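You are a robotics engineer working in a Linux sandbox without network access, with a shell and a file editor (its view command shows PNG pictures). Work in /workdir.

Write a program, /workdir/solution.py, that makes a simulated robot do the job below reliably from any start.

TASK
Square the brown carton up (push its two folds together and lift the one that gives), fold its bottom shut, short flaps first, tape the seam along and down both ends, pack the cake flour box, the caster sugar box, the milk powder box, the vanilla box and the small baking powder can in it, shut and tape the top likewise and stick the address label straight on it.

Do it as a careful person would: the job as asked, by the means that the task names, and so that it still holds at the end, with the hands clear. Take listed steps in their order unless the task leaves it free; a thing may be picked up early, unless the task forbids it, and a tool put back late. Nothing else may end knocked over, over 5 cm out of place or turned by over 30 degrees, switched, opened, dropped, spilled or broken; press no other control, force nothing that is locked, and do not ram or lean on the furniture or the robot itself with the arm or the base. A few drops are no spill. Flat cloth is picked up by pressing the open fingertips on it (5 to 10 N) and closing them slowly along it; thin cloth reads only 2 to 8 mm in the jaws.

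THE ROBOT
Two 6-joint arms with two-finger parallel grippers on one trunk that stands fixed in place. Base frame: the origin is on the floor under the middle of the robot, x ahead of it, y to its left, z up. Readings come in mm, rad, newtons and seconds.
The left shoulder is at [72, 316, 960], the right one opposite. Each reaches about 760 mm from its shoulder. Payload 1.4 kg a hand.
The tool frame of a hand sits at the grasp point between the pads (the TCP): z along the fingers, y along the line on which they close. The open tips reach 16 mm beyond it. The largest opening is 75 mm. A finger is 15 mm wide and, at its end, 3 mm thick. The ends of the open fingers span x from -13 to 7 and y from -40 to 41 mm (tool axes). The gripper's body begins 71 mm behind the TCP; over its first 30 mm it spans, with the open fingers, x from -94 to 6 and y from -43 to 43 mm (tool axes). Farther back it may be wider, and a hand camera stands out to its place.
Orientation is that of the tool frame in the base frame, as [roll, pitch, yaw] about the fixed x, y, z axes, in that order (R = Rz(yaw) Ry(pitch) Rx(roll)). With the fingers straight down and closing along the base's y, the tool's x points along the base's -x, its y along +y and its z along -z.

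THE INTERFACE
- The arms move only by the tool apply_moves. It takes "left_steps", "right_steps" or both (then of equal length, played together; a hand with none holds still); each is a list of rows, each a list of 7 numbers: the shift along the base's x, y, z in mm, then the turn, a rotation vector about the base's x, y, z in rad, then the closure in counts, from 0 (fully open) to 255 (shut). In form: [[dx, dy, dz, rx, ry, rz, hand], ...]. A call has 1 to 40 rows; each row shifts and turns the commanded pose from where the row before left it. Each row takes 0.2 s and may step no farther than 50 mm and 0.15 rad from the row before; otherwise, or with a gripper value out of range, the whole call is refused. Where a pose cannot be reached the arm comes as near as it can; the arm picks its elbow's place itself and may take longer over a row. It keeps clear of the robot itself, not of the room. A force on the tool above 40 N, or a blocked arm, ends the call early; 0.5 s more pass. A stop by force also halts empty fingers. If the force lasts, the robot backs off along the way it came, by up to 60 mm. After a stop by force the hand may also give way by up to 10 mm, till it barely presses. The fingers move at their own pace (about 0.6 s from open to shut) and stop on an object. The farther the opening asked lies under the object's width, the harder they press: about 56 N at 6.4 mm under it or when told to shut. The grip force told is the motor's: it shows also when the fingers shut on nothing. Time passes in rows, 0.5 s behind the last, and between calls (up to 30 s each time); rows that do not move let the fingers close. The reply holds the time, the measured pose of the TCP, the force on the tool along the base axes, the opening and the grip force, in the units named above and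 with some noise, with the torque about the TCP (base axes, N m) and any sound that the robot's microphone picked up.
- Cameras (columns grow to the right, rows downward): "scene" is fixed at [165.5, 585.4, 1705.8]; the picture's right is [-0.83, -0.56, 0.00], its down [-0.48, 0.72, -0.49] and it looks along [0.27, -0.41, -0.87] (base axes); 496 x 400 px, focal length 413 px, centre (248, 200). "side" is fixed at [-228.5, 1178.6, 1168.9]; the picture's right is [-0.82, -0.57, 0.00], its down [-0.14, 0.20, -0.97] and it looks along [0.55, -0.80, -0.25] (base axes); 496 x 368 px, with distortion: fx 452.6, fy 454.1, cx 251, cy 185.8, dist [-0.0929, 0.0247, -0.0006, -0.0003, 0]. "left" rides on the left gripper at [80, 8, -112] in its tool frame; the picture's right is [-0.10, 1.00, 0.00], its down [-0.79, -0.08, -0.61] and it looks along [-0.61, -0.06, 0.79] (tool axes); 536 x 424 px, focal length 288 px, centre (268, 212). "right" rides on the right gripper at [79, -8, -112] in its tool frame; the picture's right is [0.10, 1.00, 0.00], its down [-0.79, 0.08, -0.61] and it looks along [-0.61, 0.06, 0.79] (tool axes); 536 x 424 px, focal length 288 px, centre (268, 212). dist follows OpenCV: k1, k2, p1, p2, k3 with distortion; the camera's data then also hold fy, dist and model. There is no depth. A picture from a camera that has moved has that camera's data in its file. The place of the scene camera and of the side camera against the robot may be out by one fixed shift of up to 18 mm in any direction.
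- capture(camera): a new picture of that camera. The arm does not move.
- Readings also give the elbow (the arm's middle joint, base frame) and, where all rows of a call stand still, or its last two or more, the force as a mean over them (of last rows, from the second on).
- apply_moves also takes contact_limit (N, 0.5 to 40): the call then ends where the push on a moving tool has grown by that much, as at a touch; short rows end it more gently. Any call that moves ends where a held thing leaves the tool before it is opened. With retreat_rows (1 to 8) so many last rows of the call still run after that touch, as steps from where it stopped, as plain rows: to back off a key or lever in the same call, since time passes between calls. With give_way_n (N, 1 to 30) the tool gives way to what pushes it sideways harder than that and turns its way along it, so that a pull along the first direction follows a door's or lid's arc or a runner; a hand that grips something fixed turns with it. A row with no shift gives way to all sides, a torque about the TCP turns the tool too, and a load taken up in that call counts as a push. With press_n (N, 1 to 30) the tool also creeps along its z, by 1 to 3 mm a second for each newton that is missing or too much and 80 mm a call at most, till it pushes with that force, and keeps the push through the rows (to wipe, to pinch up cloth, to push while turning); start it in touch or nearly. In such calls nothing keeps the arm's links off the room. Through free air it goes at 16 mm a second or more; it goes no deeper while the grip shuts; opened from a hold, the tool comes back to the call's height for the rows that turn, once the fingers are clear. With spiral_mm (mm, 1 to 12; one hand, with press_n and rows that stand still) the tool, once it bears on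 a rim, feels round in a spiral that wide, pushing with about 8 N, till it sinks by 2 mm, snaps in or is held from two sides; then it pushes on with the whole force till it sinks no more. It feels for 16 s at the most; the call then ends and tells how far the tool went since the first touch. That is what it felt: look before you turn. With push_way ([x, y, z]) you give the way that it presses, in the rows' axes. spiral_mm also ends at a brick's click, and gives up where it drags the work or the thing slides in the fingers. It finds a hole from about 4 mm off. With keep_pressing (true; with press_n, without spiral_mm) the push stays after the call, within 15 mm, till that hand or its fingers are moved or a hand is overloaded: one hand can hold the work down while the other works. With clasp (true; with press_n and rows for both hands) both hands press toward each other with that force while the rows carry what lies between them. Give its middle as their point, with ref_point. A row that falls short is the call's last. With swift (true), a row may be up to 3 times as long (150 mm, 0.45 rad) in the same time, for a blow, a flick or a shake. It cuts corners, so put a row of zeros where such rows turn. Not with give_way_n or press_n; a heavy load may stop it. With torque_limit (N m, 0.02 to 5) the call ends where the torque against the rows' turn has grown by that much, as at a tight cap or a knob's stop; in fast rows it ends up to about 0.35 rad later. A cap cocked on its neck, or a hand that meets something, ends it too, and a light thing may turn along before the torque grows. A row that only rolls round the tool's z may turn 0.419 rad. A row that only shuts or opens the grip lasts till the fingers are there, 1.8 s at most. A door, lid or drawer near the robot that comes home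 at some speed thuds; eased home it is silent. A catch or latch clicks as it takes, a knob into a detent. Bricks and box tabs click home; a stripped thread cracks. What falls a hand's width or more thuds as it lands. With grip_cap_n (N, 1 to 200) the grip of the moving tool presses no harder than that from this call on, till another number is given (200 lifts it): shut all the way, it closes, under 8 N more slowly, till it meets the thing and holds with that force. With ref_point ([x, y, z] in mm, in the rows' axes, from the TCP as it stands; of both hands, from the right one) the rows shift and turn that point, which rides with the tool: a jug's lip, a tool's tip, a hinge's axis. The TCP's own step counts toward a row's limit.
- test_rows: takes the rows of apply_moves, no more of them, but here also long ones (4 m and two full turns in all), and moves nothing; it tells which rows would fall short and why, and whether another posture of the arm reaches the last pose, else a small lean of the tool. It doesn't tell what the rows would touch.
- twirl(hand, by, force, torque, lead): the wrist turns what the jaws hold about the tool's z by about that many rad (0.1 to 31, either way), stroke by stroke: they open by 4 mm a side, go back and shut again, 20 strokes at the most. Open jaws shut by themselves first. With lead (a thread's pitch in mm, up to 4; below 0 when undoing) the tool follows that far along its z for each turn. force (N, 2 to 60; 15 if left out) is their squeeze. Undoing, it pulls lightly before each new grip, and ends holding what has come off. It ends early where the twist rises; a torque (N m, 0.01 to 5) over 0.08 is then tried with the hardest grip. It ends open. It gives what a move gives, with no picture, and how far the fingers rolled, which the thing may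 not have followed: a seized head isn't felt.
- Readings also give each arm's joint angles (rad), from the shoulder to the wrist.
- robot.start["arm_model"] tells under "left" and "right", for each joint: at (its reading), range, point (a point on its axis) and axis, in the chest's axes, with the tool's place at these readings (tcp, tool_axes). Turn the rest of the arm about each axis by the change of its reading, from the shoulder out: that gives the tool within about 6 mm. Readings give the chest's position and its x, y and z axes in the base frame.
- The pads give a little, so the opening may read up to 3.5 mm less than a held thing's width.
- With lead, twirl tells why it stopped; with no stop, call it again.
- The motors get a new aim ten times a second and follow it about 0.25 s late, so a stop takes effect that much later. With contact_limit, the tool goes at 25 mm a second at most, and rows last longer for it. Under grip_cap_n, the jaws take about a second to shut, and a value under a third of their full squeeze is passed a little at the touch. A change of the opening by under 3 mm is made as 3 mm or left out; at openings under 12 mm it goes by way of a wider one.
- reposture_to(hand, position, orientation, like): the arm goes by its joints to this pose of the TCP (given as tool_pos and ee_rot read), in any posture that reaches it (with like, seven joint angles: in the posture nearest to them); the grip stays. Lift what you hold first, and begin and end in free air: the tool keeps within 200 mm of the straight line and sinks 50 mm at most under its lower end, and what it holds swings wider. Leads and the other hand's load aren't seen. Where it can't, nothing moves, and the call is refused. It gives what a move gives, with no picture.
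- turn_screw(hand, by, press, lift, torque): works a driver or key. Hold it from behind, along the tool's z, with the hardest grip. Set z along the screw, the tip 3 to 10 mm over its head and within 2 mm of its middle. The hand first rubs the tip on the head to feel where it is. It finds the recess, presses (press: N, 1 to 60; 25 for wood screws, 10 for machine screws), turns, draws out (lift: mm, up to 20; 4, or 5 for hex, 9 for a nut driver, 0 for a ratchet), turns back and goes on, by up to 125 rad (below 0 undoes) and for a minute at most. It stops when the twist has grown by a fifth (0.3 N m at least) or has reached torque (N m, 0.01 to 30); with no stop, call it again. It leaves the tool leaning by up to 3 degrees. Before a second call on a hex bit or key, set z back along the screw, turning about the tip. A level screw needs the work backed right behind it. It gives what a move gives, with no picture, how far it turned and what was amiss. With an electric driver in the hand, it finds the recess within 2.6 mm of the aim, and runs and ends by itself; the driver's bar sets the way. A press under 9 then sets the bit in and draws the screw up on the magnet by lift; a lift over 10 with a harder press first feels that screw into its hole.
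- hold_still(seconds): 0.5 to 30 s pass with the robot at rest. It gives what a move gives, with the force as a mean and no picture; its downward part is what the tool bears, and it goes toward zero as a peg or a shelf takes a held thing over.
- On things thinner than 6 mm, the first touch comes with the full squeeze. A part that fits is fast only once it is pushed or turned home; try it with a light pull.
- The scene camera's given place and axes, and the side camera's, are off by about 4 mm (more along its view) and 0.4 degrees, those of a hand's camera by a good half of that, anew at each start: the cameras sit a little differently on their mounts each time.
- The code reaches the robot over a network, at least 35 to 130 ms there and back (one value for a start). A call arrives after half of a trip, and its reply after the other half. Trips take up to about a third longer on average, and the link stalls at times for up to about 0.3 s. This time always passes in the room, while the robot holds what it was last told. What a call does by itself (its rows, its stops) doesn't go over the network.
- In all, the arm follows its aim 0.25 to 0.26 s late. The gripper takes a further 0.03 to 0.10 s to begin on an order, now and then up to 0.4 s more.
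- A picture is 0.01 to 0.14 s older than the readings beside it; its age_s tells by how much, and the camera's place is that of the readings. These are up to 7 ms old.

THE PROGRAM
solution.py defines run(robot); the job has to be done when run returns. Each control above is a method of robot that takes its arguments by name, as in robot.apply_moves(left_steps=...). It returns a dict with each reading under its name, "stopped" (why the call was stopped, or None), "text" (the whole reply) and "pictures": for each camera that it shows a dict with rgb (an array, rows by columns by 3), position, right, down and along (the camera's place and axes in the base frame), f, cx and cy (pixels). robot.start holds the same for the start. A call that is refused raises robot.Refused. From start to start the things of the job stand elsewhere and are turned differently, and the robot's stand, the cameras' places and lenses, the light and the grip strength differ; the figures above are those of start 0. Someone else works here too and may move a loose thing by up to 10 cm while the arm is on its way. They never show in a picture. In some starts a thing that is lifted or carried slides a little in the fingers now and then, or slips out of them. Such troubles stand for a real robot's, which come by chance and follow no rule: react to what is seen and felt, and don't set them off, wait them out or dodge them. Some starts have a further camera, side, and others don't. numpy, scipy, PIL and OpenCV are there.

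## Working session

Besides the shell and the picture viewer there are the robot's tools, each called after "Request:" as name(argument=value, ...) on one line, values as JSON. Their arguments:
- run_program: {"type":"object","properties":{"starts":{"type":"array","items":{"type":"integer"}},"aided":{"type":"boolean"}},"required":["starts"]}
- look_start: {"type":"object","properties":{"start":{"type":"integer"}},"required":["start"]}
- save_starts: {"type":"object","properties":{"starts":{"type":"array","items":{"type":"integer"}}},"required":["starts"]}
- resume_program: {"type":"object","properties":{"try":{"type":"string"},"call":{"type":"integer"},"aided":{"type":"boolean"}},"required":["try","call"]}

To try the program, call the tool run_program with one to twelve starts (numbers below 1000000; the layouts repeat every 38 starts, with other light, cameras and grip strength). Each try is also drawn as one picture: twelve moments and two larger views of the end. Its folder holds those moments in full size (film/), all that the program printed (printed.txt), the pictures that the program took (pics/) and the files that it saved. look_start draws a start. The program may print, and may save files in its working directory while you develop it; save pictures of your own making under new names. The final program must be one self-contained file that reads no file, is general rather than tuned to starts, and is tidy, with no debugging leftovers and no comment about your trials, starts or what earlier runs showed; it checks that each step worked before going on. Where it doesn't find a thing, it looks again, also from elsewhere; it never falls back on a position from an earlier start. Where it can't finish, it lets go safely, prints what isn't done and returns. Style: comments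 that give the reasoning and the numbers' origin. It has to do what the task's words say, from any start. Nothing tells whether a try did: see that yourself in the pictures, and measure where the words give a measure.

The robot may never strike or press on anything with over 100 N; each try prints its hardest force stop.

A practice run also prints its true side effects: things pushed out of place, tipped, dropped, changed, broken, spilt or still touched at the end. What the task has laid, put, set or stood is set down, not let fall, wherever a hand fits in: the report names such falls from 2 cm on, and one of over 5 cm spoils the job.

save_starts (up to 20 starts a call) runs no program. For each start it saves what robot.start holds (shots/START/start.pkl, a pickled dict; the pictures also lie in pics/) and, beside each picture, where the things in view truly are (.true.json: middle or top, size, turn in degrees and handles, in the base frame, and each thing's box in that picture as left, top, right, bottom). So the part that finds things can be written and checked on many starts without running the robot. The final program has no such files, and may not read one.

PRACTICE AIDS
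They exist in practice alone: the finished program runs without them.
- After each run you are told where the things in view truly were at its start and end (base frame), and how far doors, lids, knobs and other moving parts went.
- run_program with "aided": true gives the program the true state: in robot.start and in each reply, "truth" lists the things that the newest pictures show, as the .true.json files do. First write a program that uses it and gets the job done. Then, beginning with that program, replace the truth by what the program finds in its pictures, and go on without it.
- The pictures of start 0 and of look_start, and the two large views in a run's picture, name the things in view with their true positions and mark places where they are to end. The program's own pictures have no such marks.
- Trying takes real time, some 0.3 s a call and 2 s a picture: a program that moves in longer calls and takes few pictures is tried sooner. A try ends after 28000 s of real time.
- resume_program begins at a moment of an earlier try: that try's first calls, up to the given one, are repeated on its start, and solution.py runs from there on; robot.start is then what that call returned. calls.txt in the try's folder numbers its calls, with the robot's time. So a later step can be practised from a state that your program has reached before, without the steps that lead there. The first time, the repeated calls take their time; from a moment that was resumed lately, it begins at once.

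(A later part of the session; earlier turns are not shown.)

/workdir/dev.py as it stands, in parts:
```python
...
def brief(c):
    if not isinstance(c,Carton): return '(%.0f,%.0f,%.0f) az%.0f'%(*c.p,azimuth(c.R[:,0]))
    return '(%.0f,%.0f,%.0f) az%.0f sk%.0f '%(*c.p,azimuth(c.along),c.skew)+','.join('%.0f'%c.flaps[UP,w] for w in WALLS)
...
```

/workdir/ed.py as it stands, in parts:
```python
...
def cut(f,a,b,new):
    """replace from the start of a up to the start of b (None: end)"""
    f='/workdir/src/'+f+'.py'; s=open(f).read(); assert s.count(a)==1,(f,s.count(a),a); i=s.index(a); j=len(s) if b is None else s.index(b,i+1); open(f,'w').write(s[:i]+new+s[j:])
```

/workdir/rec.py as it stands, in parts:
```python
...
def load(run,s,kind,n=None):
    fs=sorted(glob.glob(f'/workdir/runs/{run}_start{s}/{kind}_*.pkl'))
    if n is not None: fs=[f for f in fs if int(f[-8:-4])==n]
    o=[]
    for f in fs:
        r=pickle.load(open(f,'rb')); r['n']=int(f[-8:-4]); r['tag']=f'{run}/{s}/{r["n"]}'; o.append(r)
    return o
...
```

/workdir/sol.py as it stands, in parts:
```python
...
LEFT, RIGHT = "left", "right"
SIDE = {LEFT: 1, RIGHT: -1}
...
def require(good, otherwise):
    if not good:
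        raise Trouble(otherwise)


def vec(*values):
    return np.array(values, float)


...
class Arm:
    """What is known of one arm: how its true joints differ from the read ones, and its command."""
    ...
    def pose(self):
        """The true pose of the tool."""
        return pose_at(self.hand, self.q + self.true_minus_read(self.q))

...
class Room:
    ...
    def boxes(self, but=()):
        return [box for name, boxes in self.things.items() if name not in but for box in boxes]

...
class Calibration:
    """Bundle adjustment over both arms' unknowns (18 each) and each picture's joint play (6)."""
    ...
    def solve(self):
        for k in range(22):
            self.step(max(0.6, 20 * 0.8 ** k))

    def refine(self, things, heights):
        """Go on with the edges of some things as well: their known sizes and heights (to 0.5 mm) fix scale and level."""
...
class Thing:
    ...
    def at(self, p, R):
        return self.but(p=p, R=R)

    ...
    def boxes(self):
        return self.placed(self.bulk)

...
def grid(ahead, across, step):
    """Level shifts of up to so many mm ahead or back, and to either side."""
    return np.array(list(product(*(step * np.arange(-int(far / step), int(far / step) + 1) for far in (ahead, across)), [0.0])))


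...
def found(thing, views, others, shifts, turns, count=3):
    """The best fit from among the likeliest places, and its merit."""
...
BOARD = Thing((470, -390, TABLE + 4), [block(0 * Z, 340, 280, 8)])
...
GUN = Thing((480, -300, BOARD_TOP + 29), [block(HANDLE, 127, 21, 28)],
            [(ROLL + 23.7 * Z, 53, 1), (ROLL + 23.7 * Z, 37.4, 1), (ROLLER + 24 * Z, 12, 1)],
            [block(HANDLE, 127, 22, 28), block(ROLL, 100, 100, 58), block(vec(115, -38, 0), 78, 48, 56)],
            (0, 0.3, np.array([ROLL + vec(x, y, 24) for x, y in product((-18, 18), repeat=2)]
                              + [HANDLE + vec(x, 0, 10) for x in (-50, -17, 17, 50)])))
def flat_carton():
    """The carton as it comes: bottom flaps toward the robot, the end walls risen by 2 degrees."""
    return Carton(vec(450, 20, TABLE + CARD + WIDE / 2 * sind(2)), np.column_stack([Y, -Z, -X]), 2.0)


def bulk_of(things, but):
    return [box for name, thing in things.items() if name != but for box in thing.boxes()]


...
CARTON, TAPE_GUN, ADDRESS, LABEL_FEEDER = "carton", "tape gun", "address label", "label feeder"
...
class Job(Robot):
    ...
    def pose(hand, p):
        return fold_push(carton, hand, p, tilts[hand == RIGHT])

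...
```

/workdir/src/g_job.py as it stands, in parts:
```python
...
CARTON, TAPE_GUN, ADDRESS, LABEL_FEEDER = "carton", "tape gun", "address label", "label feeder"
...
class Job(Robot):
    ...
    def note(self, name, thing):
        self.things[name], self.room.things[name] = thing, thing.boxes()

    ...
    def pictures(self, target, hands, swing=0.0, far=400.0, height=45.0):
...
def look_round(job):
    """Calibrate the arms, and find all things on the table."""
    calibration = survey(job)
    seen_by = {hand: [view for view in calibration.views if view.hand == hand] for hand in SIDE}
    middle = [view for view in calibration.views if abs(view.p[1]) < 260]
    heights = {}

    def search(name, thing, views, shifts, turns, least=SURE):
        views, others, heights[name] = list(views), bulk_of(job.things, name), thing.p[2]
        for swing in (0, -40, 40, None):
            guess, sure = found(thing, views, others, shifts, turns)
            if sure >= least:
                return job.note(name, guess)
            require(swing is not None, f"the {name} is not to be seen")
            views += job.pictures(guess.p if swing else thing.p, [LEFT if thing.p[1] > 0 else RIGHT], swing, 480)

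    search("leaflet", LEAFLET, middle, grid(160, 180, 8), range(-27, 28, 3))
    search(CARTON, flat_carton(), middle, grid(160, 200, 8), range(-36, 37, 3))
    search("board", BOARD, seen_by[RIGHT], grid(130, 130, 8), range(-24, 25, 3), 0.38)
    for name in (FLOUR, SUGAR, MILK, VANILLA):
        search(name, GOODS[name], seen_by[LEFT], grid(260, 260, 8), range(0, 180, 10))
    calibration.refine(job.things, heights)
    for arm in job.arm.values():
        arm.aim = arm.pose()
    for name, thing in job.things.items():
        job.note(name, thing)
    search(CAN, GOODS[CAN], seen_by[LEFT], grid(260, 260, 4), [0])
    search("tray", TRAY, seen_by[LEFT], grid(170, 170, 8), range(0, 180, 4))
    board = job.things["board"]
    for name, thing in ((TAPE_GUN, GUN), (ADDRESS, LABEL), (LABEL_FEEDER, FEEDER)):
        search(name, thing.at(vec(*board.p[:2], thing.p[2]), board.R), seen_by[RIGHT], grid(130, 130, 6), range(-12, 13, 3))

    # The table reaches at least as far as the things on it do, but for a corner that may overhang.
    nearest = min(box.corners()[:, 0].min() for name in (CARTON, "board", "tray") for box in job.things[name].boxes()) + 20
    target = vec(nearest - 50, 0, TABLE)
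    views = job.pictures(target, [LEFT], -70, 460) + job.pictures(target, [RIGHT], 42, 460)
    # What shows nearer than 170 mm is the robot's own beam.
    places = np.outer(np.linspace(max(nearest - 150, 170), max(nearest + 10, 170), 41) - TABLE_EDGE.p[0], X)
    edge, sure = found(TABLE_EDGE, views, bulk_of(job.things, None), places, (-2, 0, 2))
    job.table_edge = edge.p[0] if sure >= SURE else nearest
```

```bash
cd /workdir; export OPENBLAS_NUM_THREADS=1; sed -n '/^class View/,/^def place/p' src/*.py | head -80; cat > t286.py <<'E'
import dev,sol,pickle,glob,sys,time
from dev import *
start=pickle.load(open('shots/286/start.pkl','rb'))
for f in sorted(glob.glob('runs/10[12]*/survey_*.pkl'))[::-1][int(sys.argv[1])::2]:
    d=pickle.load(open(f,'rb')); T={}
    for v in d['views']: T.update(v.truth)
    arms={h:Arm(h,start) for h in SIDE}
    c=Calibration(arms,d['views'][:18]); c.solve()
    V=[v for v in c.views if v.hand==RIGHT]
    others=bulk_of({n:d['things'][n] for n in('leaflet',CARTON)},None)
    t=time.time()
    b,mb=found(BOARD,V,others,grid(130,130,8),range(-24,25,3))
    t1=time.time()
    g,mg=found(GUN,V,others,grid(170,170,8),range(-24,25,4))
    t2=time.time()
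    b2,mb2=found(BOARD.at(vec(*(g.p-76*g.R[:,1])[:2],BOARD.p[2]),g.R),V,others+g.boxes(),grid(40,40,8),range(-9,10,3))
    print(f.split('/')[1],'board',brief(b),'%.2f'%mb,'gun',brief(g),'%.2f'%mg,T['red tape gun']['centre'],'board2',brief(b2),'%.2f'%mb2,(g.p-b2.p)@b2.R,'%.0f %.0f'%(t1-t,t2-t1),flush=True)
E
python3 t286.py 0 > /tmp/a0.txt & python3 t286.py 1 > /tmp/a1.txt; wait; cat /tmp/a0.txt /tmp/a1.txt
```

```text
class View:
    """A hand's picture, without the rows that its gripper fills, and the pose of its camera (axes: right, down, along)."""

    def __init__(self, picture):
        self.rgb = np.array(picture["rgb"][:296])
        self.p = vec(*picture["position"])
        self.R = Rotation.from_matrix(np.array([picture["right"], picture["down"], picture["along"]]).T).as_matrix()
        self.f = picture["f"]
        # Pixel centres lie at whole numbers here, half a pixel off the camera's own count.
        self.centre = vec(picture["cx"], picture["cy"]) - 0.5
        self.free = np.ones(self.rgb.shape[:2], bool)
        self.colour_maps = {}

    def project(self, points):
        local = (np.asarray(points) - self.p) @ self.R
        return self.centre + self.f * local[..., :2] / np.maximum(local[..., 2:], 1.0)

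    def rays(self, pixels):
        flat = (np.asarray(pixels, float) - self.centre) / self.f
        return np.concatenate([flat, np.ones(flat.shape[:-1] + (1,))], -1) @ self.R.T

    def shows(self, pixels):
        u, v = np.moveaxis(np.round(pixels).astype(int), -1, 0)
        rows, columns = self.free.shape
        inside = (u > 2) & (u < columns - 3) & (v > 2) & (v < rows - 3)
        return inside & self.free[v * inside, u * inside]

    @cached_property
    def gradients(self):
        """Slopes to the right and downward, of log brightness and two colour contrasts: free of the exposure."""
        logs = np.log(cv2.GaussianBlur(self.rgb.astype(np.float32), (0, 0), 0.6) + 20)
        planes = logs @ np.float32([[1 / 3, 1, 0], [1 / 3, -1, 1], [1 / 3, 0, -1]])
        return [cv2.Scharr(planes, -1, *way, scale=1 / 32) * self.free[..., None] for way in ((1, 0), (0, 1))]

    def gradients_at(self, pixels):
        return np.concatenate([cv2.remap(g, np.float32(pixels), None, cv2.INTER_LINEAR) for g in self.gradients], -1)

    @cached_property
    def edge_maps(self):
        """For eight directions, at half size: the strongest such edge within 4 pixels, less what is usual there."""
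        maps, gradients = [], np.concatenate([cv2.blur(g, (2, 2)) for g in self.gradients], -1)
        for angle in np.arange(8) * np.pi / 8:
            near = cv2.dilate(edge_strength(gradients, np.float32([-np.sin(angle), np.cos(angle)])), np.ones((6, 6)))
            near = cv2.GaussianBlur(near, (0, 0), 1.5)[::2, ::2]
            maps.append(np.pad((near - cv2.blur(near, (21, 21))) * self.free[::2, ::2], 1))
        return np.array(maps)

    def half_size(self, pixels):
        """Rows and columns in the maps, which are of half the size and have a border of zeros."""
        last = (vec(*self.free.shape[::-1]) + 1) // 2 + 1
        return tuple(np.moveaxis(np.clip(pixels / 2 + 1.5, 0, last).astype(int), -1, 0)[::-1])

    def near_edges(self, pixels, directions):
        return self.edge_maps[(np.round(directions * 8 / np.pi).astype(int) % 8, *self.half_size(pixels))]

    def coloured(self, pixels, hue, saturation):
        """How much more of a colour there is at these pixels than all round them. Colour casts shift hues by 12 degrees."""
        if hue not in self.colour_maps:
            h, s, v = np.moveaxis(cv2.cvtColor(self.rgb.astype(np.float32) / 255, cv2.COLOR_RGB2HSV), -1, 0)
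            like = (np.abs((h - hue + 180) % 360 - 180) < 18) * np.clip((s - saturation) / 0.15, 0, 1) * (v > 0.15) * self.free
            self.colour_maps[hue] = np.pad((cv2.blur(like, (5, 5)) - cv2.blur(like, (121, 121)))[::2, ::2], 1)
        return self.colour_maps[hue][self.half_size(pixels)]
# ----------------------------------------------------------------------------------------------
# Moving the soft arms to true poses.
# ----------------------------------------------------------------------------------------------
# A joint comes to rest this far behind its command, and farther for each N m that it bears; and it
# sags by so much whichever way it came (rad, fitted to some 400 free moves).
FRICTION_LAG, LAG_BY_LOAD = np.radians([[0.39, 0.52, 0.31, 0.74, 0.65, 0.74], [0, 0.07, 0.13, 0.33, 0.6, 0.5]])
JOINT_SAG = np.radians([0, 0.13, 0.2, 0.1, 0, 0])
# Motor torque for each radian of lag (N m), from the lag under known loads.
STIFFNESS = vec(80, 80, 80, 10, 10, 10)
# Give of the gears between a motor and its link (rad for each N m), from bundle-adjusted pictures.
GEAR_GIVE = np.radians([0.04, 0.04, 0.04, 0.35, 0.8, 0.5])
OPEN, SHUT = 0, 255


def jaws(width):
    """The closure in counts for an opening in mm."""
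    return int(round(255 * (1 - np.clip(width, 0, 75) / 75)))

102_start287 board (551,-393,741) az-2 0.53 gun (555,-317,775) az-2 0.92 [561.0, -306.0, 777.0] board2 (551,-393,741) az-2 0.59 [ 2.1 76.4 34.5] 2 3
102_start285 board (523,-379,737) az15 0.56 gun (503,-304,775) az15 0.94 [507.0, -301.0, 777.0] board2 (521,-380,737) az15 0.61 [ 2.9 77.6 37.6] 2 2
102_start280 board (476,-314,740) az15 0.51 gun (459,-240,779) az15 0.85 [457.0, -261.0, 777.0] board2 (476,-314,740) az15 0.58 [ 2.9 75.6 38.7] 2 2
102_start276 board (572,-412,736) az5 0.62 gun (565,-335,772) az5 0.91 [561.0, -344.0, 777.0] board2 (571,-412,735) az5 0.67 [ 0.3 77.4 36.9] 2 3
102_start270 board (492,-438,737) az-0 0.59 gun (492,-361,773) az-0 0.90 [499.0, -359.0, 777.0] board2 (489,-438,736) az0 0.63 [ 2.9 77.3 37.2] 2 2
102_start247 board (522,-375,736) az15 0.55 gun (504,-300,774) az15 0.95 [507.0, -302.0, 777.0] board2 (522,-375,736) az15 0.60 [ 2.1 77.6 37.9] 2 2
101_start283 board (503,-296,742) az2 0.44 gun (508,-222,771) az2 0.85 [511.0, -213.0, 777.0] board2 (507,-297,735) az2 0.58 [ 3.6 74.9 36.3] 2 2
101_start281 board (458,-295,739) az3 0.51 gun (456,-220,778) az3 0.82 [459.0, -228.0, 777.0] board2 (458,-295,739) az3 0.60 [ 1.2 75.  38.9] 2 3
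101_start279 board (502,-348,741) az6 0.57 gun (497,-271,779) az6 0.93 [491.0, -290.0, 777.0] board2 (503,-348,740) az6 0.65 [ 1.5 77.5 38.2] 2 2
101_start277 board (446,-309,738) az0 0.45 gun (450,-234,776) az0 0.83 [446.0, -241.0, 777.0] board2 (446,-309,737) az0 0.52 [ 4.6 75.2 38.5] 2 2
101_start274 board (480,-370,739) az-7 0.56 gun (492,-296,776) az-8 0.88 [510.0, -287.0, 777.0] board2 (481,-372,737) az-7 0.63 [ 1.9 76.8 38.5] 2 2
101_start270 board (492,-435,736) az0 0.59 gun (493,-358,774) az0 0.90 [499.0, -359.0, 777.0] board2 (491,-435,737) az0 0.63 [ 2.  77.2 37. ] 2 3
102_start286 board (418,-377,734) az3 0.44 gun (415,-194,772) az3 0.76 [409.0, -212.0, 777.0] board2 (413,-269,735) az3 0.57 [ 5.7 74.5 37.1] 2 2
102_start284 board (409,-386,743) az1 0.49 gun (412,-309,780) az1 0.83 [409.0, -312.0, 777.0] board2 (410,-386,743) az1 0.57 [ 3.8 76.7 36.7] 2 2
102_start278 board (468,-466,741) az5 0.54 gun (465,-390,775) az5 0.81 [475.0, -399.0, 777.0] board2 (472,-467,738) az5 0.63 [ 0.6 77.7 37.1] 2 2
102_start274 board (480,-374,739) az-7 0.56 gun (491,-299,776) az-7 0.91 [510.0, -287.0, 777.0] board2 (481,-374,739) az-7 0.63 [ 0.4 75.8 36.9] 2 3
102_start262 board (520,-282,739) az3 0.50 gun (519,-208,773) az2 0.93 [526.0, -209.0, 777.0] board2 (519,-283,737) az2 0.62 [ 3.5 74.9 35.8] 2 3
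102_start236 board (480,-370,741) az-7 0.55 gun (492,-295,777) az-7 0.91 [510.0, -287.0, 777.0] board2 (481,-370,739) az-7 0.62 [ 2.  75.9 38.3] 2 2
101_start282 board (447,-339,740) az-4 0.43 gun (454,-265,774) az-4 0.85 [474.0, -255.0, 777.0] board2 (445,-340,737) az-4 0.56 [ 3.8 75.  37.1] 2 2
101_start280 board (477,-314,741) az15 0.51 gun (460,-241,780) az15 0.85 [457.0, -261.0, 777.0] board2 (477,-315,741) az15 0.58 [ 2.8 75.8 39. ] 2 2
101_start278 board (468,-466,742) az5 0.56 gun (466,-389,775) az5 0.81 [475.0, -399.0, 777.0] board2 (471,-467,738) az5 0.63 [ 1.6 77.7 37.3] 2 2
101_start276 board (570,-410,737) az5 0.60 gun (565,-336,772) az5 0.91 [561.0, -344.0, 777.0] board2 (571,-413,735) az5 0.67 [ 0.3 77.5 37.1] 2 2
101_start272 board (467,-392,737) az-0 0.46 gun (471,-320,774) az0 0.89 [474.0, -321.0, 777.0] board2 (468,-397,738) az0 0.55 [ 3.5 77.2 36.2] 2 3
101_start266 board (556,-360,740) az8 0.58 gun (546,-283,777) az8 0.98 [544.0, -269.0, 777.0] board2 (557,-360,740) az8 0.67 [-0.4 77.5 37.2] 2 2
```

```bash
cd /workdir; export OPENBLAS_NUM_THREADS=1; python3 - <<'E'
from ed import *
cut('g_job','    heights = {}\n','    # The table reaches','''
    def search(name, thing, views, shifts, turns, least=SURE):
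        views, others = list(views), bulk_of(job.things, name)
        for swing in (0, -40, 40, None):
            guess, sure = found(thing, views, others, shifts, turns)
            if sure >= least:
                return job.note(name, guess)
            require(swing is not None, f"the {name} is not to be seen")
            views += job.pictures(guess.p if swing else thing.p, [LEFT if thing.p[1] > 0 else RIGHT], swing, 480)

    def search_by_gun(name, thing, right, far, least=SURE):
        gun = job.things[TAPE_GUN]
        guess = thing.at(vec(*(gun.p - right * gun.R[:, 1])[:2], thing.p[2]), gun.R)
        search(name, guess, seen_by[RIGHT], grid(far, far, 6), range(-12, 13, 3), least)

    rulers = {"leaflet": LEAFLET, CARTON: flat_carton(), "board": BOARD}
    search("leaflet", LEAFLET, middle, grid(160, 180, 8), range(-27, 28, 3))
    search(CARTON, rulers[CARTON], middle, grid(160, 200, 8), range(-36, 37, 3))
    search(TAPE_GUN, GUN, seen_by[RIGHT], grid(170, 170, 8), range(-24, 25, 4))
    # The table's edge can pass for one of the board's, so the board is sought where the gun lies on its left half.
    search_by_gun("board", BOARD, 70, 50, 0.38)
    for name in (FLOUR, SUGAR, MILK, VANILLA):
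        rulers[name] = GOODS[name]
        search(name, GOODS[name], seen_by[LEFT], grid(260, 260, 8), range(0, 180, 10))
    calibration.refine(job.things, {name: thing.p[2] for name, thing in rulers.items()})
    for arm in job.arm.values():
        arm.aim = arm.pose()
    for name, thing in job.things.items():
        job.note(name, thing)
    search(CAN, GOODS[CAN], seen_by[LEFT], grid(260, 260, 4), [0])
    search("tray", TRAY, seen_by[LEFT], grid(170, 170, 8), range(0, 180, 4))
    for name, thing in ((TAPE_GUN, GUN), (ADDRESS, LABEL), (LABEL_FEEDER, FEEDER)):
        search_by_gun(name, thing, 70, 130)

''')
E
cat ed.py; sed -n '/^def look_round/,$p' src/g_job.py | tail -16; cat runs/102_start276/log.txt; grep -E "open_folds|square_up|drag" runs/102_start276/moves.txt | cut -c1-200
```

```text
def sub(f,a,b):
    f='/workdir/src/'+f+'.py'; s=open(f).read(); assert s.count(a)==1,(f,s.count(a),a); open(f,'w').write(s.replace(a,b))
def cut(f,a,b,new):
    """replace from the start of a up to the start of b (None: end)"""
    f='/workdir/src/'+f+'.py'; s=open(f).read(); assert s.count(a)==1,(f,s.count(a),a); i=s.index(a); j=len(s) if b is None else s.index(b,i+1); open(f,'w').write(s[:i]+new+s[j:])
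        arm.aim = arm.pose()
    for name, thing in job.things.items():
        job.note(name, thing)
    search(CAN, GOODS[CAN], seen_by[LEFT], grid(260, 260, 4), [0])
    search("tray", TRAY, seen_by[LEFT], grid(170, 170, 8), range(0, 180, 4))
    for name, thing in ((TAPE_GUN, GUN), (ADDRESS, LABEL), (LABEL_FEEDER, FEEDER)):
        search_by_gun(name, thing, 70, 130)

    # The table reaches at least as far as the things on it do, but for a corner that may overhang.
    nearest = min(box.corners()[:, 0].min() for name in (CARTON, "board", "tray") for box in job.things[name].boxes()) + 20
    target = vec(nearest - 50, 0, TABLE)
    views = job.pictures(target, [LEFT], -70, 460) + job.pictures(target, [RIGHT], 42, 460)
    # What shows nearer than 170 mm is the robot's own beam.
    places = np.outer(np.linspace(max(nearest - 150, 170), max(nearest + 10, 170), 41) - TABLE_EDGE.p[0], X)
    edge, sure = found(TABLE_EDGE, views, bulk_of(job.things, None), places, (-2, 0, 2))
    job.table_edge = edge.p[0] if sure >= SURE else nearest
frame [-0.6  1.6  0.6] can(-1,1) gun(-1,0) flour(0,-0) sugar(-1,-0) powder(-0,-0) vanilla(0,-0) label(0,1) carton(1,-0)
edge 335.57612394031156 views 20 carton (501,-66,747) az91 sk2 0,0,0,0
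-- finding the things cpu 39s == ck1 call 34 t77
#49 release_gun:4 gun (591,-351,777) az-66 m0.91/1v 0s d(2,-4,0) yaw0.8 tilt0
-- readying the tape gun cpu 1s == ck2 call 50 t105
While trying to square the carton up: the fold did not give.
   ! 74 find_lying:1 heard: thud
#77 find_lying:1 carton (460,-89,748) az98 sk2 0,0,0,0 m0.57/2v 1s d(1,-3,2) r(-0,0,0.2) sk0 0,-0,-1,-0
#92 find_lying:1 carton (480,-53,747) az92 sk2 0,0,0,0 m0.58/2v 1s d(2,-0,1) r(-0,0,0.3) sk0 0,-0,-1,-0
#125 find_lying:1 carton (485,37,819) az95 sk92 0,0,0,0 m0.64/2v 1s d(3,2,1) r(0,-0,0.6) sk-1 -1,-0,-1,-0
-- squaring the carton up cpu 15s == ck3 call 126 t238
51 open_folds:22  l[464 129 806] e[-2  0 -1] r[0 1 0] F[2 1 1] w0.0 r[ 474 -268  808] e[-1 -1 -1] r[0 1 0] F[0 0 1] w8.1
56 open_folds:23  l[458 122 762] e[ 0 -1  0] r[0 0 0] F[0 0 2] w0.0 r[ 468 -258  766] e[1 0 0] r[0 0 0] F[-1  0  4] w8.1
57 open_folds:26  l[458 122 740] e[ 0 -2  0] r[0 0 0] F[-1  1  2] w0.0 r[ 468 -258  744] e[1 1 0] r[0 0 0] F[ 0 -2  3] w8.1
58 open_folds:38  r[ 469 -254  744] e[ 3 -5  0] r[ 0  0 -1] F[ 1 -3  0] w8.1
59 open_folds:38  r[ 470 -246  745] e[ 3 -2  0] r[ 0 -1  0] F[ 2 -2 -2] w8.1
60 open_folds:38  r[ 470 -243  744] e[ 3 -5  0] r[ 0  0 -1] F[ 3 -3 -2] w7.8
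61 open_folds:42  l[462 119 742] e[ 3 -3  5] r[-1 -1  0] F[-3  5  3] w0.0 r[ 470 -243  743] e[0 0 2] r[0 0 0] F[-4 -4  4] w7.8
62 open_folds:42  l[463 118 743] e[ 4 -3  5] r[-1 -1 -1] F[-4  9  2] w0.0 r[ 470 -243  743] e[0 0 1] r[0 0 0] F[-2 -8  1] w7.5
63 open_folds:51  l[471 118 744] e[ 8 -1  7] r[ 0 -2  1] F[-3 16  2] w0.0 r[ 469 -244  744] e[-1 -1 -4] r[0 0 0] F[  0 -13  -2] w6.9
64 open_folds:51  l[474 117 746] e[12 -2  8] r[-1 -2  1] F[-3 21  2] w0.0 r[ 467 -243  755] e[-3 -2 -6] r[0 1 0] F[  2 -20  -3] w6.6
65 open_folds:51  l[475 117 746] e[12 -2  8] r[-1 -2  1] F[-1 17  1] w0.0 r[ 466 -241  772] e[-4 -3 -8] r[-1  2 -1] F[  2 -20  -2] w6.9
66 open_folds:51  l[474 117 746] e[12 -1  8] r[-1 -2  1] F[-2 12  0] w0.0 r[ 466 -238  787] e[ -4  -8 -12] r[-2  2 -1] F[  0 -14  -3] w7.2
67 open_folds:51  l[479 125 744] e[16  7  6] r[ 0 -2  3] F[-1 10  0] w0.0 r[ 470 -222  830] e[  0 -23 -15] r[-4  1 -3] F[  1 -10  -2] w7.2
68 open_folds:61  l[477 124 743] e[15  5  5] r[ 1 -2  3] F[-1  9  2] w0.0 r[ 459 -236  743] e[-11   7   0] r[2 1 1] F[-4 -7  4] w7.2
78 drag_flat:28  l[429  50 790] e[-3  5 -5] r[1 1 0] F[0 0 2] w0.0 r[ 469 -228  792] e[-4 -2 -3] r[-1  1  0] F[0 0 1] w0.0
83 drag_flat:29  l[431  46 754] e[-1  0  2] r[0 0 0] F[-1  1  7] w0.0 r[ 472 -224  753] e[-1  2  2] r[0 0 0] F[-1 -2 10] w0.0
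84 drag_flat:30  l[466  82 753] e[ 2 -2  1] r[-1  0  0] F[-4  0  4] w0.0 r[ 476 -191  755] e[6 0 3] r[ 1 -1  0] F[ 2 -2  3] w0.0
88 drag_flat:33  l[473  82 797] e[ 7 -2  5] r[-1 -2  0] F[-1  0 -2] w0.0 r[ 480 -189  797] e[5 0 1] r[ 0 -1  0] F[ 0  0 -1] w0.0
93 open_folds:22  l[439 145 803] e[-3  3 -5] r[1 1 0] F[ 0 -1  2] w0.0 r[ 456 -256  806] e[-2 -1 -3] r[0 0 0] F[1 0 2] w8.1
98 open_folds:23  l[436 136 765] e[1 1 2] r[0 0 0] F[-2  0  4] w0.0 r[ 449 -247  767] e[ 0 -1  1] r[0 0 0] F[1 1 2] w8.1
101 open_folds:26  l[437 135 742] e[2 0 2] r[0 0 0] F[-2  0  2] w0.0 r[ 449 -247  745] e[ 0 -1  0] r[0 0 0] F[0 0 2] w8.1
102 open_folds:38  r[ 449 -239  744] e[ 0 -1  0] r[0 0 0] F[ 1 -2  2] w8.1
103 open_folds:38  r[ 451 -233  745] e[ 2 -3  0] r[0 0 0] F[ 2 -3 -3] w8.1
104 open_folds:38  r[ 452 -230  745] e[ 4 -5  0] r[-1  0 -1] F[ 3 -2 -2] w7.8
105 open_folds:42  l[441 135 740] e[ 2 -1  2] r[ 0 -1  0] F[-2  3  3] w0.0 r[ 453 -229  744] e[0 1 2] r[0 0 0] F[-3 -3  3] w7.8
106 open_folds:42  l[442 135 741] e[ 3 -1  3] r[-1 -1  0] F[-2  8  2] w0.0 r[ 453 -229  744] e[1 1 1] r[0 0 0] F[-1 -7 -1] w7.5
107 open_folds:51  l[447 135 740] e[ 5 -1  4] r[-1 -1  0] F[-2 14  3] w0.0 r[ 453 -229  748] e[-1 -1 -1] r[0 0 0] F[  0 -15  -3] w6.9
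108 open_folds:51  l[447 134 740] e[ 6 -1  4] r[-1 -1  0] F[-3 19  2] w0.0 r[ 453 -228  760] e[ 1 -1 -2] r[0 0 0] F[  1 -20   0] w6.6
109 open_folds:51  l[447 134 740] e[ 6 -1  4] r[-1 -1  0] F[-1 17  2] w0.0 r[ 454 -224  781] e[ 1 -1  1] r[1 0 0] F[  0 -18   0] w6.9
110 open_folds:51  l[448 134 740] e[ 6 -1  4] r[-1 -1  0] F[-3 11  1] w0.0 r[ 453 -216  802] e[1 0 2] r[1 0 0] F[ -1 -12   1] w7.2
111 open_folds:51  l[447 135 740] e[6 0 4] r[-1 -1  0] F[-1  6 -1] w0.0 r[ 453 -185  847] e[2 0 2] r[1 0 0] F[ 0 -7  1] w7.8
112 open_folds:51  l[447 135 740] e[6 0 4] r[-1 -1  0] F[0 4 0] w0.0 r[ 451 -130  883] e[1 1 3] r[1 0 0] F[-1 -2  0] w7.8
113 open_folds:51  l[446 133 740] e[ 5 -2  4] r[-1 -1 -1] F[-2  4  0] w0.0 r[448 -53 889] e[2 1 3] r[1 0 0] F[-4 -5  3] w7.8
114 square_up:9  l[451 171 792] e[11  1  9] r[ 0 -3  1] F[2 0 0] w0.0
115 square_up:10  l[477  11 926] e[ 0 -2 -2] r[0 0 0] F[-5  3 -2] w0.0
117 square_up:13  l[473  19 892] e[-3  4 -1] r[1 1 0] F[-1  1  6] w0.0
118 square_up:15  r[ 457 -124  932] e[ 8 -1  5] r[ 1 -2 -1] F[-1  1 -2] w8.1
119 square_up:16  l[468  94 851] e[-6 -7  8] r[-2  1 -1] F[ 2 -3  5] w0.0
121 square_up:18  l[480   1 939] e[ 2 -2  1] r[ 0 -1  0] F[ 0  1 -2] w0.0
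```

```bash
cd /workdir; sed -n 18,310p src/b_robot.py
```

```text
class Arm:
    """What is known of one arm: how its true joints differ from the read ones, and its command."""

    def __init__(self, hand, reading):
        self.hand = hand
        self.offset = np.zeros(6)    # true minus read joint angles, found from pictures
        self.give = GEAR_GIVE.copy()
        self.mount = np.zeros(6)     # error of the camera's stated place (mm) and turn (rad), tool axes
        self.bias = np.zeros(6)      # lag that friction and load don't explain, learnt at the place of work
        self.way = np.zeros(6)       # the direction in which each joint moved last
        self.load = (0.0, np.zeros(3))    # weight (N) in the hand and its centre in tool axes
        self.held = None             # its shape, as balls in tool axes
        self.push = np.zeros(3)      # force (N) that it is to exert
        self.touch = vec(-3, 0, 16)  # the point, in tool axes, with which it does so
        self.grip = jaws(reading[hand + "_grip_width"])
        self.read(reading)
        self.command = self.read_pose
        self.astray = False          # whether the robot has changed the command to one that it does not tell
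        self.aim = self.pose()

    def read(self, reading):
        h = self.hand
        self.read_pose = (vec(*reading[h + "_tool_pos"]), Rotation.from_euler("xyz", reading[h + "_ee_rot"]).as_matrix())
        self.q = joints_for(h, *self.read_pose)[0]
        self.force = vec(*reading.get(h + "_mean force", reading[h + "_contact_force"]))
        self.width = reading[h + "_grip_width"]

    def load_torque(self, q):
        return torques(self.hand, q, -self.load[0] * Z, self.load[1]) - torques(self.hand, q, self.push, self.touch)

    def true_minus_read(self, q):
        return self.offset + self.give * (own_weight(self.hand, q) + self.load_torque(q))

    def pose(self):
        """The true pose of the tool."""
        return pose_at(self.hand, self.q + self.true_minus_read(self.q))

    def point(self, in_tool):
        p, R = self.pose()
        return p + R @ in_tool

    def reading_for(self, pose):
        """The joint readings at which the tool truly has this pose."""
        q = joints_for(self.hand, *pose)[0]
        return q - self.true_minus_read(q)

    def room(self, pose):
        return joints_for(self.hand, *pose[:2], self.offset)[1]

    def balls(self, q=None):
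        return arm_balls(self.hand, joints_for(self.hand, *self.aim)[0] if q is None else q, self.width, self.held)

    def command_for(self, q):
        """The pose to command for these joint readings."""
        load = self.load_torque(q)
        friction = FRICTION_LAG + LAG_BY_LOAD * np.abs(own_weight(self.hand, q) + load)
        q = q + self.bias + self.way * friction - JOINT_SAG - load / STIFFNESS
        return pose_at(self.hand, np.clip(q, *(JOINT_RANGE + [0.01, -0.01]).T))


def row(a, b):
    """The row that leads from one command (point, axes, closure) to the next."""
    return [*map(float, b[0] - a[0]), *map(float, rotvec(b[1] @ a[1].T)), int(round(b[2]))]


def between(a, b, t):
    return a[0] + (b[0] - a[0]) * t, turned(rotvec(b[1] @ a[1].T) * t) @ a[1]


def distance(a, b):
    return max(np.linalg.norm(a[0] - b[0]), 250 * np.linalg.norm(rotvec(a[1] @ b[1].T)))


def spaced(way, count=None):
    """Evenly spaced postures along a way through joint space, some 30 mm apart unless a count is given."""
    gone = np.r_[0, np.cumsum(np.linalg.norm(np.diff(way, axis=0) * JOINT_LEVER, axis=1) + 1e-6)]
    at = np.linspace(0, gone[-1], 1 + (count or int(gone[-1] / 30) + 1))[1:]
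    return np.column_stack([np.interp(at, gone, joint) for joint in np.transpose(way)])


class Robot:
    """Both arms, moved along true poses."""

    def __init__(self, link):
        self.link = link
        self.arm = {hand: Arm(hand, link.start) for hand in SIDE}
        self.reading = link.start
        self.room = Room()
        self.heard = ""

    def call(self, control, **arguments):
        try:
            self.reading = control(**arguments)
        except self.link.Refused as refusal:
            for arm in self.arm.values():
                arm.aim = arm.pose()
            raise Trouble(f"the robot refused a move ({refusal})") from None
        for arm in self.arm.values():
            arm.read(self.reading)
        self.heard += "".join(re.findall("heard:.*", self.reading["text"]))

    def send(self, commands, **options):
        """Play up to 40 commands, each a row, for one hand or both."""
        rows = {hand + "_steps": list(map(row, [self.arm[hand].command, *steps], steps)) for hand, steps in commands.items()}
        self.call(self.link.apply_moves, **rows, **options)
        stopped, short = self.reading["stopped"], re.search(r"out of reach.*?row (\d+)", self.reading["text"])
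        for hand, steps in commands.items():
            arm = self.arm[hand]
            if short:
                # The command then ends somewhere within the row that fell short.
                last = int(short[1])
                arm.command, arm.aim, arm.astray = between(*[arm.command, *steps][last - 1:last + 1], 0.5), arm.pose(), True
            else:
                arm.command = steps[-1][:2]
            arm.grip = steps[-1][2]
        for arm in self.arm.values() if stopped else ():
            # The robot has then set both commands to the poses that it measured.
            arm.command, arm.aim, arm.push, arm.astray = arm.read_pose, arm.pose(), 0 * Z, True
        require(not stopped and not short, stopped or "a move fell short")

    def restate(self, arm):
        """Rows only add to the command; to know it again, give it outright, for the place where the hand is."""
        p, R = arm.command_for(arm.reading_for(arm.aim))
        self.call(self.link.reposture_to, hand=arm.hand, position=p.tolist(),
                  orientation=Rotation.from_matrix(R).as_euler("xyz").tolist(),
                  like=list(self.reading[arm.hand + "_joint angles"]))
        arm.command, arm.astray = (p, R), False

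    def follow(self, paths, speed=150.0, wait=0, **options):
        """Lead the hands through their lists of waypoints (of equal length) in straight lines.

        A waypoint is a pose, to which the force that the hand is to exert and then its closure may
        be added. speed is in mm/s, a radian of turn counting as 250 mm. wait rows stand still at the end.
        """
        points = {hand: [] for hand in paths}
        last = {hand: (*self.arm[hand].aim, self.arm[hand].push, self.arm[hand].grip) for hand in paths}
        for step in zip(*paths.values()):
            far = max(distance(point, last[hand]) for hand, point in zip(paths, step))
            count = max(1, int(np.ceil(far / min(0.2 * speed, 32.0) - 0.1)))
            for hand, point in zip(paths, step):
                a, b = last[hand], (*point, *last[hand][len(point):])
                points[hand] += [(*between(a, b, t), a[2] + (b[2] - a[2]) * t, a[3] + (b[3] - a[3]) * t)
                                 for t in np.arange(1, count + 1) / count]
                last[hand] = b
        for hand in paths:
            for point in points[hand]:
                if self.arm[hand].room(point[:2]) < -0.03:
                    raise Trouble(f"the {hand} arm cannot reach {np.round(point[0])}")
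        commands = {}
        for hand in paths:
            arm = self.arm[hand]
            turning_point = arm.reading_for(arm.aim)
            commands[hand] = []
            for p, R, push, grip in points[hand] + points[hand][-1:] * wait:
                arm.aim, arm.push = (p, R), push
                q = arm.reading_for(arm.aim)
                # The allowance for friction swings over as a joint turns back, within 0.4 degrees.
                arm.way = np.clip(arm.way + (q - turning_point) / 0.0035, -1, 1)
                turning_point = q
                commands[hand].append((*arm.command_for(q), grip))
        self.play(commands, **options)

    def play(self, commands, **options):
        """Send commanded poses (and closures), splitting steps over the limits of 50 mm and 0.15 rad."""
        steps = {hand: [self.arm[hand].command] for hand in commands}
        for ends in zip(*commands.values()):
            starts = [steps[hand][-1] for hand in commands]
            parts = int(max(max(np.linalg.norm(b[0] - a[0]) / 49, np.linalg.norm(rotvec(b[1] @ a[1].T)) / 0.148)
                            for a, b in zip(starts, ends))) + 1
            for hand, a, b in zip(commands, starts, ends):
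                steps[hand] += [(*between(a, b, (k + 1) / parts), (*b, self.arm[hand].grip)[2]) for k in range(parts)]
        for first in range(1, max(map(len, steps.values())), 40):
            self.send({hand: steps[hand][first:first + 40] for hand in steps}, **options)

    def lead(self, hand, *waypoints, **options):
        self.follow({hand: waypoints}, **options)

    def lead_both(self, *stages, **options):
        """Each stage holds a waypoint for either hand."""
        self.follow({hand: [stage[hand] for stage in stages] for hand in SIDE}, **options)

    def shift(self, hand, by, **options):
        self.lead(hand, shifted(self.arm[hand].aim, by), **options)

    def swing(self, goals, **options):
        """Turn all joints evenly to the goals, which keeps them within their ranges."""
        ways = {hand: np.linspace(*(joints_for(hand, *end)[0] for end in (self.arm[hand].aim, goal)), 7)[1:]
                for hand, goal in goals.items()}
        self.follow({hand: [pose_at(hand, q) for q in way] for hand, way in ways.items()}, **options)

    def travel(self, goals, speed=220.0, **options):
        """Take hands to their goals by free ways: together if they stay apart, else one after the other."""
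        goals = {hand: goal for hand, goal in goals.items() if distance(goal, self.arm[hand].aim) > 0.5}
        for hand in goals:
            self.arm[hand].bias = np.zeros(6)
        if len(goals) == 2:
            ways = {hand: self.room.route(self.arm[hand], goal, None) for hand, goal in goals.items()}
            count = max(len(spaced(way)) for way in ways.values())
            ways = {hand: spaced(way, count) for hand, way in ways.items()}
            apart = [apartness(self.arm[LEFT].balls(a), self.arm[RIGHT].balls(b)) for a, b in zip(ways[LEFT], ways[RIGHT])]
            if min(apart) >= min(35, apart[0] - 2, apart[-1] - 2):
                return self.follow({hand: [pose_at(hand, q) for q in way] for hand, way in ways.items()}, speed, **options)
        # The hand whose goal lies farther from the other hand goes first.
        for hand in sorted(goals, key=lambda h: -apartness(self.arm[h].balls(joints_for(h, *goals[h][:2])[0]),
                                                           self.arm[OTHER[h]].balls())):
            way = spaced(self.room.route(self.arm[hand], goals[hand], self.arm[OTHER[hand]].balls()))
            self.follow({hand: [pose_at(hand, q) for q in way]}, speed, **options)

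    def settle(self, *hands, within=1.5, tries=3):
        """In free air: nudge the joints that friction has left off their aim."""
        for _ in range(tries):
            commands = {}
            for hand in hands:
                arm = self.arm[hand]
                p, R = arm.pose()
                if max(np.linalg.norm(p - arm.aim[0]), 120 * np.linalg.norm(rotvec(R @ arm.aim[1].T))) < within:
                    continue
                q = arm.reading_for(arm.aim)
                error = q - arm.q
                off = np.abs(error) > np.radians([0.1, 0.12, 0.12, 0.25, 0.25, 0.4])
                onward = off & (error * arm.way > 0)
                arm.bias = np.clip(arm.bias + np.where(onward, 0.9 * error, 0.4 * error * off), -0.04, 0.04)
                arm.way = np.where(off & ~onward, 0.8 * np.sign(error), arm.way)
                commands[hand] = [arm.command_for(q)] * 2
            if not commands:
                return
            self.play(commands)

    def catch_up(self, hands, axes, within=3.0):
        """Under load the hands trail their aims: aim beyond by what is still missing along these axes."""
        arms = [self.arm[hand] for hand in hands]
        goals = [arm.aim[0] + arm.aim[1] @ arm.touch for arm in arms]
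        for _ in range(2):
            missing = np.array([(goal - arm.point(arm.touch)) * axes for goal, arm in zip(goals, arms)])
            if np.linalg.norm(missing, axis=1).max() > within:
                self.follow({arm.hand: [shifted(arm.aim, by)] for arm, by in zip(arms, np.clip(0.8 * missing, -12, 12))},
                            speed=30, wait=2)

    def relax(self):
        """Both hands at once stop pushing and stay where they are; one alone would let the other lunge."""
        self.lead_both({hand: (*arm.pose(), 0 * Z) for hand, arm in self.arm.items()}, speed=40, wait=1)

    def grip(self, closures, wait=2, **options):
        for hand, closure in closures.items():
            self.arm[hand].grip = closure
        self.play({hand: [self.arm[hand].command] * wait for hand in closures}, **options)

    def pause(self, seconds):
        self.link.hold_still(seconds=seconds)

    def look(self, hand):
        """A picture from a hand's camera, placed by the arm's true pose."""
        arm = self.arm[hand]
        view = View(self.link.capture(camera=hand)["pictures"][hand])
        p, R = arm.read_pose
        view.hand, view.q, view.torque = hand, arm.q, own_weight(hand, arm.q) + arm.load_torque(arm.q)
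        view.on_tool = R.T @ (view.p - p), R.T @ view.R
        place(view, arm)
        other = self.arm[OTHER[hand]]
        view.free = clear_of_fingers(view.rgb.shape[:2], arm.width) & clear_of(view, other.balls() + [0, 0, 0, 14])
        if arm.held is not None:
            view.free &= clear_of(view, carried(arm.held, *arm.pose()))
        return view


def place(view, arm, play=0.0):
    """Set a hand picture's pose from its joint readings; play is an extra turn of each joint."""
    p, R = pose_at(view.hand, view.q + arm.offset + arm.give * view.torque + play)
    view.p = p + R @ (view.on_tool[0] + arm.mount[:3])
    view.R = R @ turned(arm.mount[3:]) @ view.on_tool[1]
    # How far the camera may yet be shifted and turned: by the joints' play, and by 1 mm and 0.1 degrees more.
    by_play = camera_slopes(view)[0] * PLAY_SPREAD
    view.doubt = by_play @ by_play.T + np.diag(np.repeat([1, np.radians(0.1)], 3) ** 2)


def clear_of_fingers(shape, width):
    """Where a hand's picture is not hidden by its own gripper (outlines read off such pictures)."""
    hidden = np.zeros(shape, np.uint8)
    inward = 2.0 * (75 - width) / 2
    for side in (-1, 1):
        outline = [(76 - inward, 156), (58 - inward, 172), (58 - 1.3 * inward, 300), (250 - 2.2 * inward, 300)]
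        cv2.fillConvexPoly(hidden, np.int32([(268 + side * u, v) for u, v in outline]), 1)
    return hidden == 0


def clear_of(view, balls):
    hidden = np.zeros(view.free.shape, np.uint8)
    for pixel, depth, radius in zip(view.project(balls[:, :3]), (balls[:, :3] - view.p) @ view.R[:, 2], balls[:, 3]):
        if depth > radius + 20:
            cv2.circle(hidden, np.int32(pixel).tolist(), int(1.15 * view.f * radius / depth), 1, -1)
    return hidden == 0
```

```bash
cd /workdir; for d in runs/10[12]_*; do echo -n "${d#runs/} "; grep -E "open_folds:(26|2[0-9]) " $d/moves.txt | sed -n 3p | sed -E 's/ r\[ ?[0-9]{3}.*//; s/^[0-9]+ open_folds:[0-9]+ //; s/ w0.0//' | tr '\n' ' '; grep -E "open_folds:(4[7-9]|5[0-5]) " $d/moves.txt | sed -n '3p' | sed -E 's/^[0-9]+ open_folds:[0-9]+ //'; done
```

```text
101_start266  l[507 204 740] e[-3  1  0] r[0 1 0] F[-1  0  4]  l[508 205 738] e[1 1 1] r[0 0 0] F[-2 16  2] w0.0 r[ 493 -157  787] e[5 1 5] r[ 1 -1  0] F[ -1 -17   0] w7.0
101_start270  l[555 144 739] e[-5  2  0] r[0 1 0] F[-6  0  3]  l[560 139 741] e[ 2 -3  3] r[-1  0  0] F[12 16 -1] w0.0 r[ 378 -167  779] e[-3  2 -3] r[0 1 0] F[-10 -16  -2] w7.0
101_start272  l[348 156 742] e[-2 -1  2] r[-1  1  0] F[-3  3  4]  l[353 154 742] e[ 3 -1  2] r[0 0 1] F[-2 18  0] w0.0 r[ 379 -205  783] e[-4  0  2] r[0 1 0] F[  1 -16  -1] w6.8
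101_start274  l[500 199 740] e[2 0 0] r[ 0 -1  0] F[0 1 1]  l[502 197 739] e[ 0 -2  2] r[1 0 0] F[-2 15 -1] w0.0 r[ 490 -161  790] e[5 2 6] r[ 1 -1  0] F[ -2 -16   0] w7.1
101_start276  l[460 123 740] e[1 1 1] r[0 0 0] F[-1  0  2]  l[478 125 747] e[11  0  8] r[ 0 -2  0] F[-3 15  2] w0.0 r[ 497 -235  768] e[ -8  -2 -12] r[-1  2  0] F[  2 -18  -2] w6.9
101_start277  l[422 258 741] e[0 0 0] r[0 0 0] F[1 1 2]  l[433 259 739] e[10  2  2] r[ 1 -1  1] F[-2 16  0] w0.0 r[415 -98 782] e[1 2 2] r[1 0 0] F[  0 -17  -2] w6.8
101_start278  l[427 122 740] e[-1  2  1] r[0 0 0] F[-4  1  5]  l[439 122 742] e[13  2  4] r[ 1 -3  1] F[ 0 17 -2] w0.0 r[ 490 -232  778] e[-3  2 -2] r[ 1  2 -1] F[  3 -17   1] w7.0
101_start279  l[470 226 740] e[1 1 1] r[ 0 -1  0] F[-4 -1  1]  l[489 224 744] e[13 -1  6] r[ 0 -2  0] F[ 2 15  0] w0.0 r[ 437 -127  775] e[-11   3  -4] r[1 3 0] F[ -3 -17  -1] w7.0
101_start280  l[395 255 744] e[-3 -2  2] r[-1  1  0] F[-5  1  7]  l[414 258 745] e[15  3  4] r[ 1 -2  1] F[ 2 14  0] w0.0 r[343 -95 769] e[-26   6 -11] r[1 5 2] F[ -4 -15  -4] w7.0
101_start281  l[352 268 743] e[-1 -1  3] r[0 0 0] F[-2  3  7]  l[355 272 740] e[3 3 0] r[1 0 0] F[ 0 15  1] w0.0 r[356 -91 780] e[-4  0 -1] r[1 1 0] F[ -2 -19  -1] w7.0
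101_start282  l[439 215 741] e[2 0 1] r[ 0 -1  0] F[-2  0  2]  l[440 216 738] e[-2 -1  1] r[1 0 0] F[ 1 15  1] w0.0 r[ 360 -133  787] e[ 4 -1  1] r[ 0  0 -1] F[ -4 -16  -1] w7.0
101_start283  l[357 249 738] e[-3 -1  1] r[0 1 0] F[-6  4 10]  l[358 250 738] e[1 0 2] r[ 0 -1  0] F[-3 15  1] w0.0 r[ 404 -102  797] e[14  7 15] r[ 2 -3  0] F[  1 -17   1] w7.0
102_start236  l[501 201 741] e[2 2 1] r[0 0 0] F[1 0 2]  l[504 196 739] e[ 4 -2  4] r[0 0 0] F[ 0 15  2] w0.0 r[ 428 -158  779] e[-5  0 -5] r[0 1 0] F[ -3 -17   0] w7.0
102_start247  l[441 195 741] e[0 0 1] r[0 0 0] F[0 2 5]  l[446 193 739] e[ 5 -1  4] r[ 0 -1  0] F[ 1 16  3] w0.0 r[ 365 -159  771] e[-14   1 -10] r[0 3 1] F[ -4 -16  -4] w6.8
102_start262  l[551 293 742] e[-2  1  3] r[0 0 0] F[0 0 2]  l[552 293 740] e[1 0 3] r[0 0 1] F[ 2 16  1] w0.0 r[487 -66 779] e[-1 -1 -3] r[0 1 0] F[ -4 -17  -1] w6.7
102_start270  l[555 140 738] e[-6 -1 -1] r[0 1 0] F[0 1 4]  l[554 135 740] e[-1 -3  6] r[-1  1  0] F[ 6 16  0] w0.0 r[ 390 -175  795] e[11 -1 12] r[ 1 -2 -1] F[-11 -16   1] w7.0
102_start274  l[498 198 741] e[-1  0  1] r[-1  0  0] F[ 0 -1  2]  l[501 194 739] e[ 1 -3  5] r[-1  0  0] F[-2 16  2] w0.0 r[ 444 -158  790] e[6 0 5] r[ 0 -1  0] F[ -3 -17   0] w7.1
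102_start276  l[458 122 740] e[ 0 -2  0] r[0 0 0] F[-1  1  2]  l[475 117 746] e[12 -2  8] r[-1 -2  1] F[-1 17  1] w0.0 r[ 466 -241  772] e[-4 -3 -8] r[-1  2 -1] F[  2 -20  -2] w6.9
102_start278  l[412 147 743] e[3 0 4] r[ 0 -1  0] F[-1  0  2]  l[427 141 746] e[13 -3  8] r[-1 -2  0] F[-4 17  2] w0.0 r[ 436 -214  783] e[4 0 2] r[ 1  0 -1] F[  2 -19   0] w7.0
102_start280  l[400 258 743] e[-2  0  2] r[0 0 0] F[-2  1  4]  l[414 260 743] e[15  3  6] r[ 1 -3  0] F[ 2 13  2] w0.0 r[353 -94 769] e[-21   4 -12] r[1 4 1] F[ -4 -15  -4] w7.0
102_start284  l[358 186 740] e[-5  0  2] r[-1  1  0] F[-3  3 10]  l[370 186 742] e[11  0  7] r[ 0 -3  0] F[ 2 17  0] w0.0 r[ 320 -172  774] e[-14   2  -5] r[0 3 0] F[ -4 -17  -1] w7.0
102_start285  l[442 195 742] e[-1 -1  1] r[0 1 0] F[0 2 6]  l[443 194 740] e[ 1 -1  4] r[0 1 1] F[ 1 17  4] w0.0 r[ 378 -162  776] e[-5 -1 -6] r[0 1 0] F[ -3 -18  -4] w6.8
102_start286 102_start287  l[471 163 741] e[2 0 2] r[0 0 0] F[-3  0  3]  l[480 157 741] e[ 8 -3  5] r[-1 -1  1] F[-3 19  1] w0.0 r[ 474 -198  788] e[5 0 6] r[ 0 -1 -1] F[ -2 -17   1] w7.0
```

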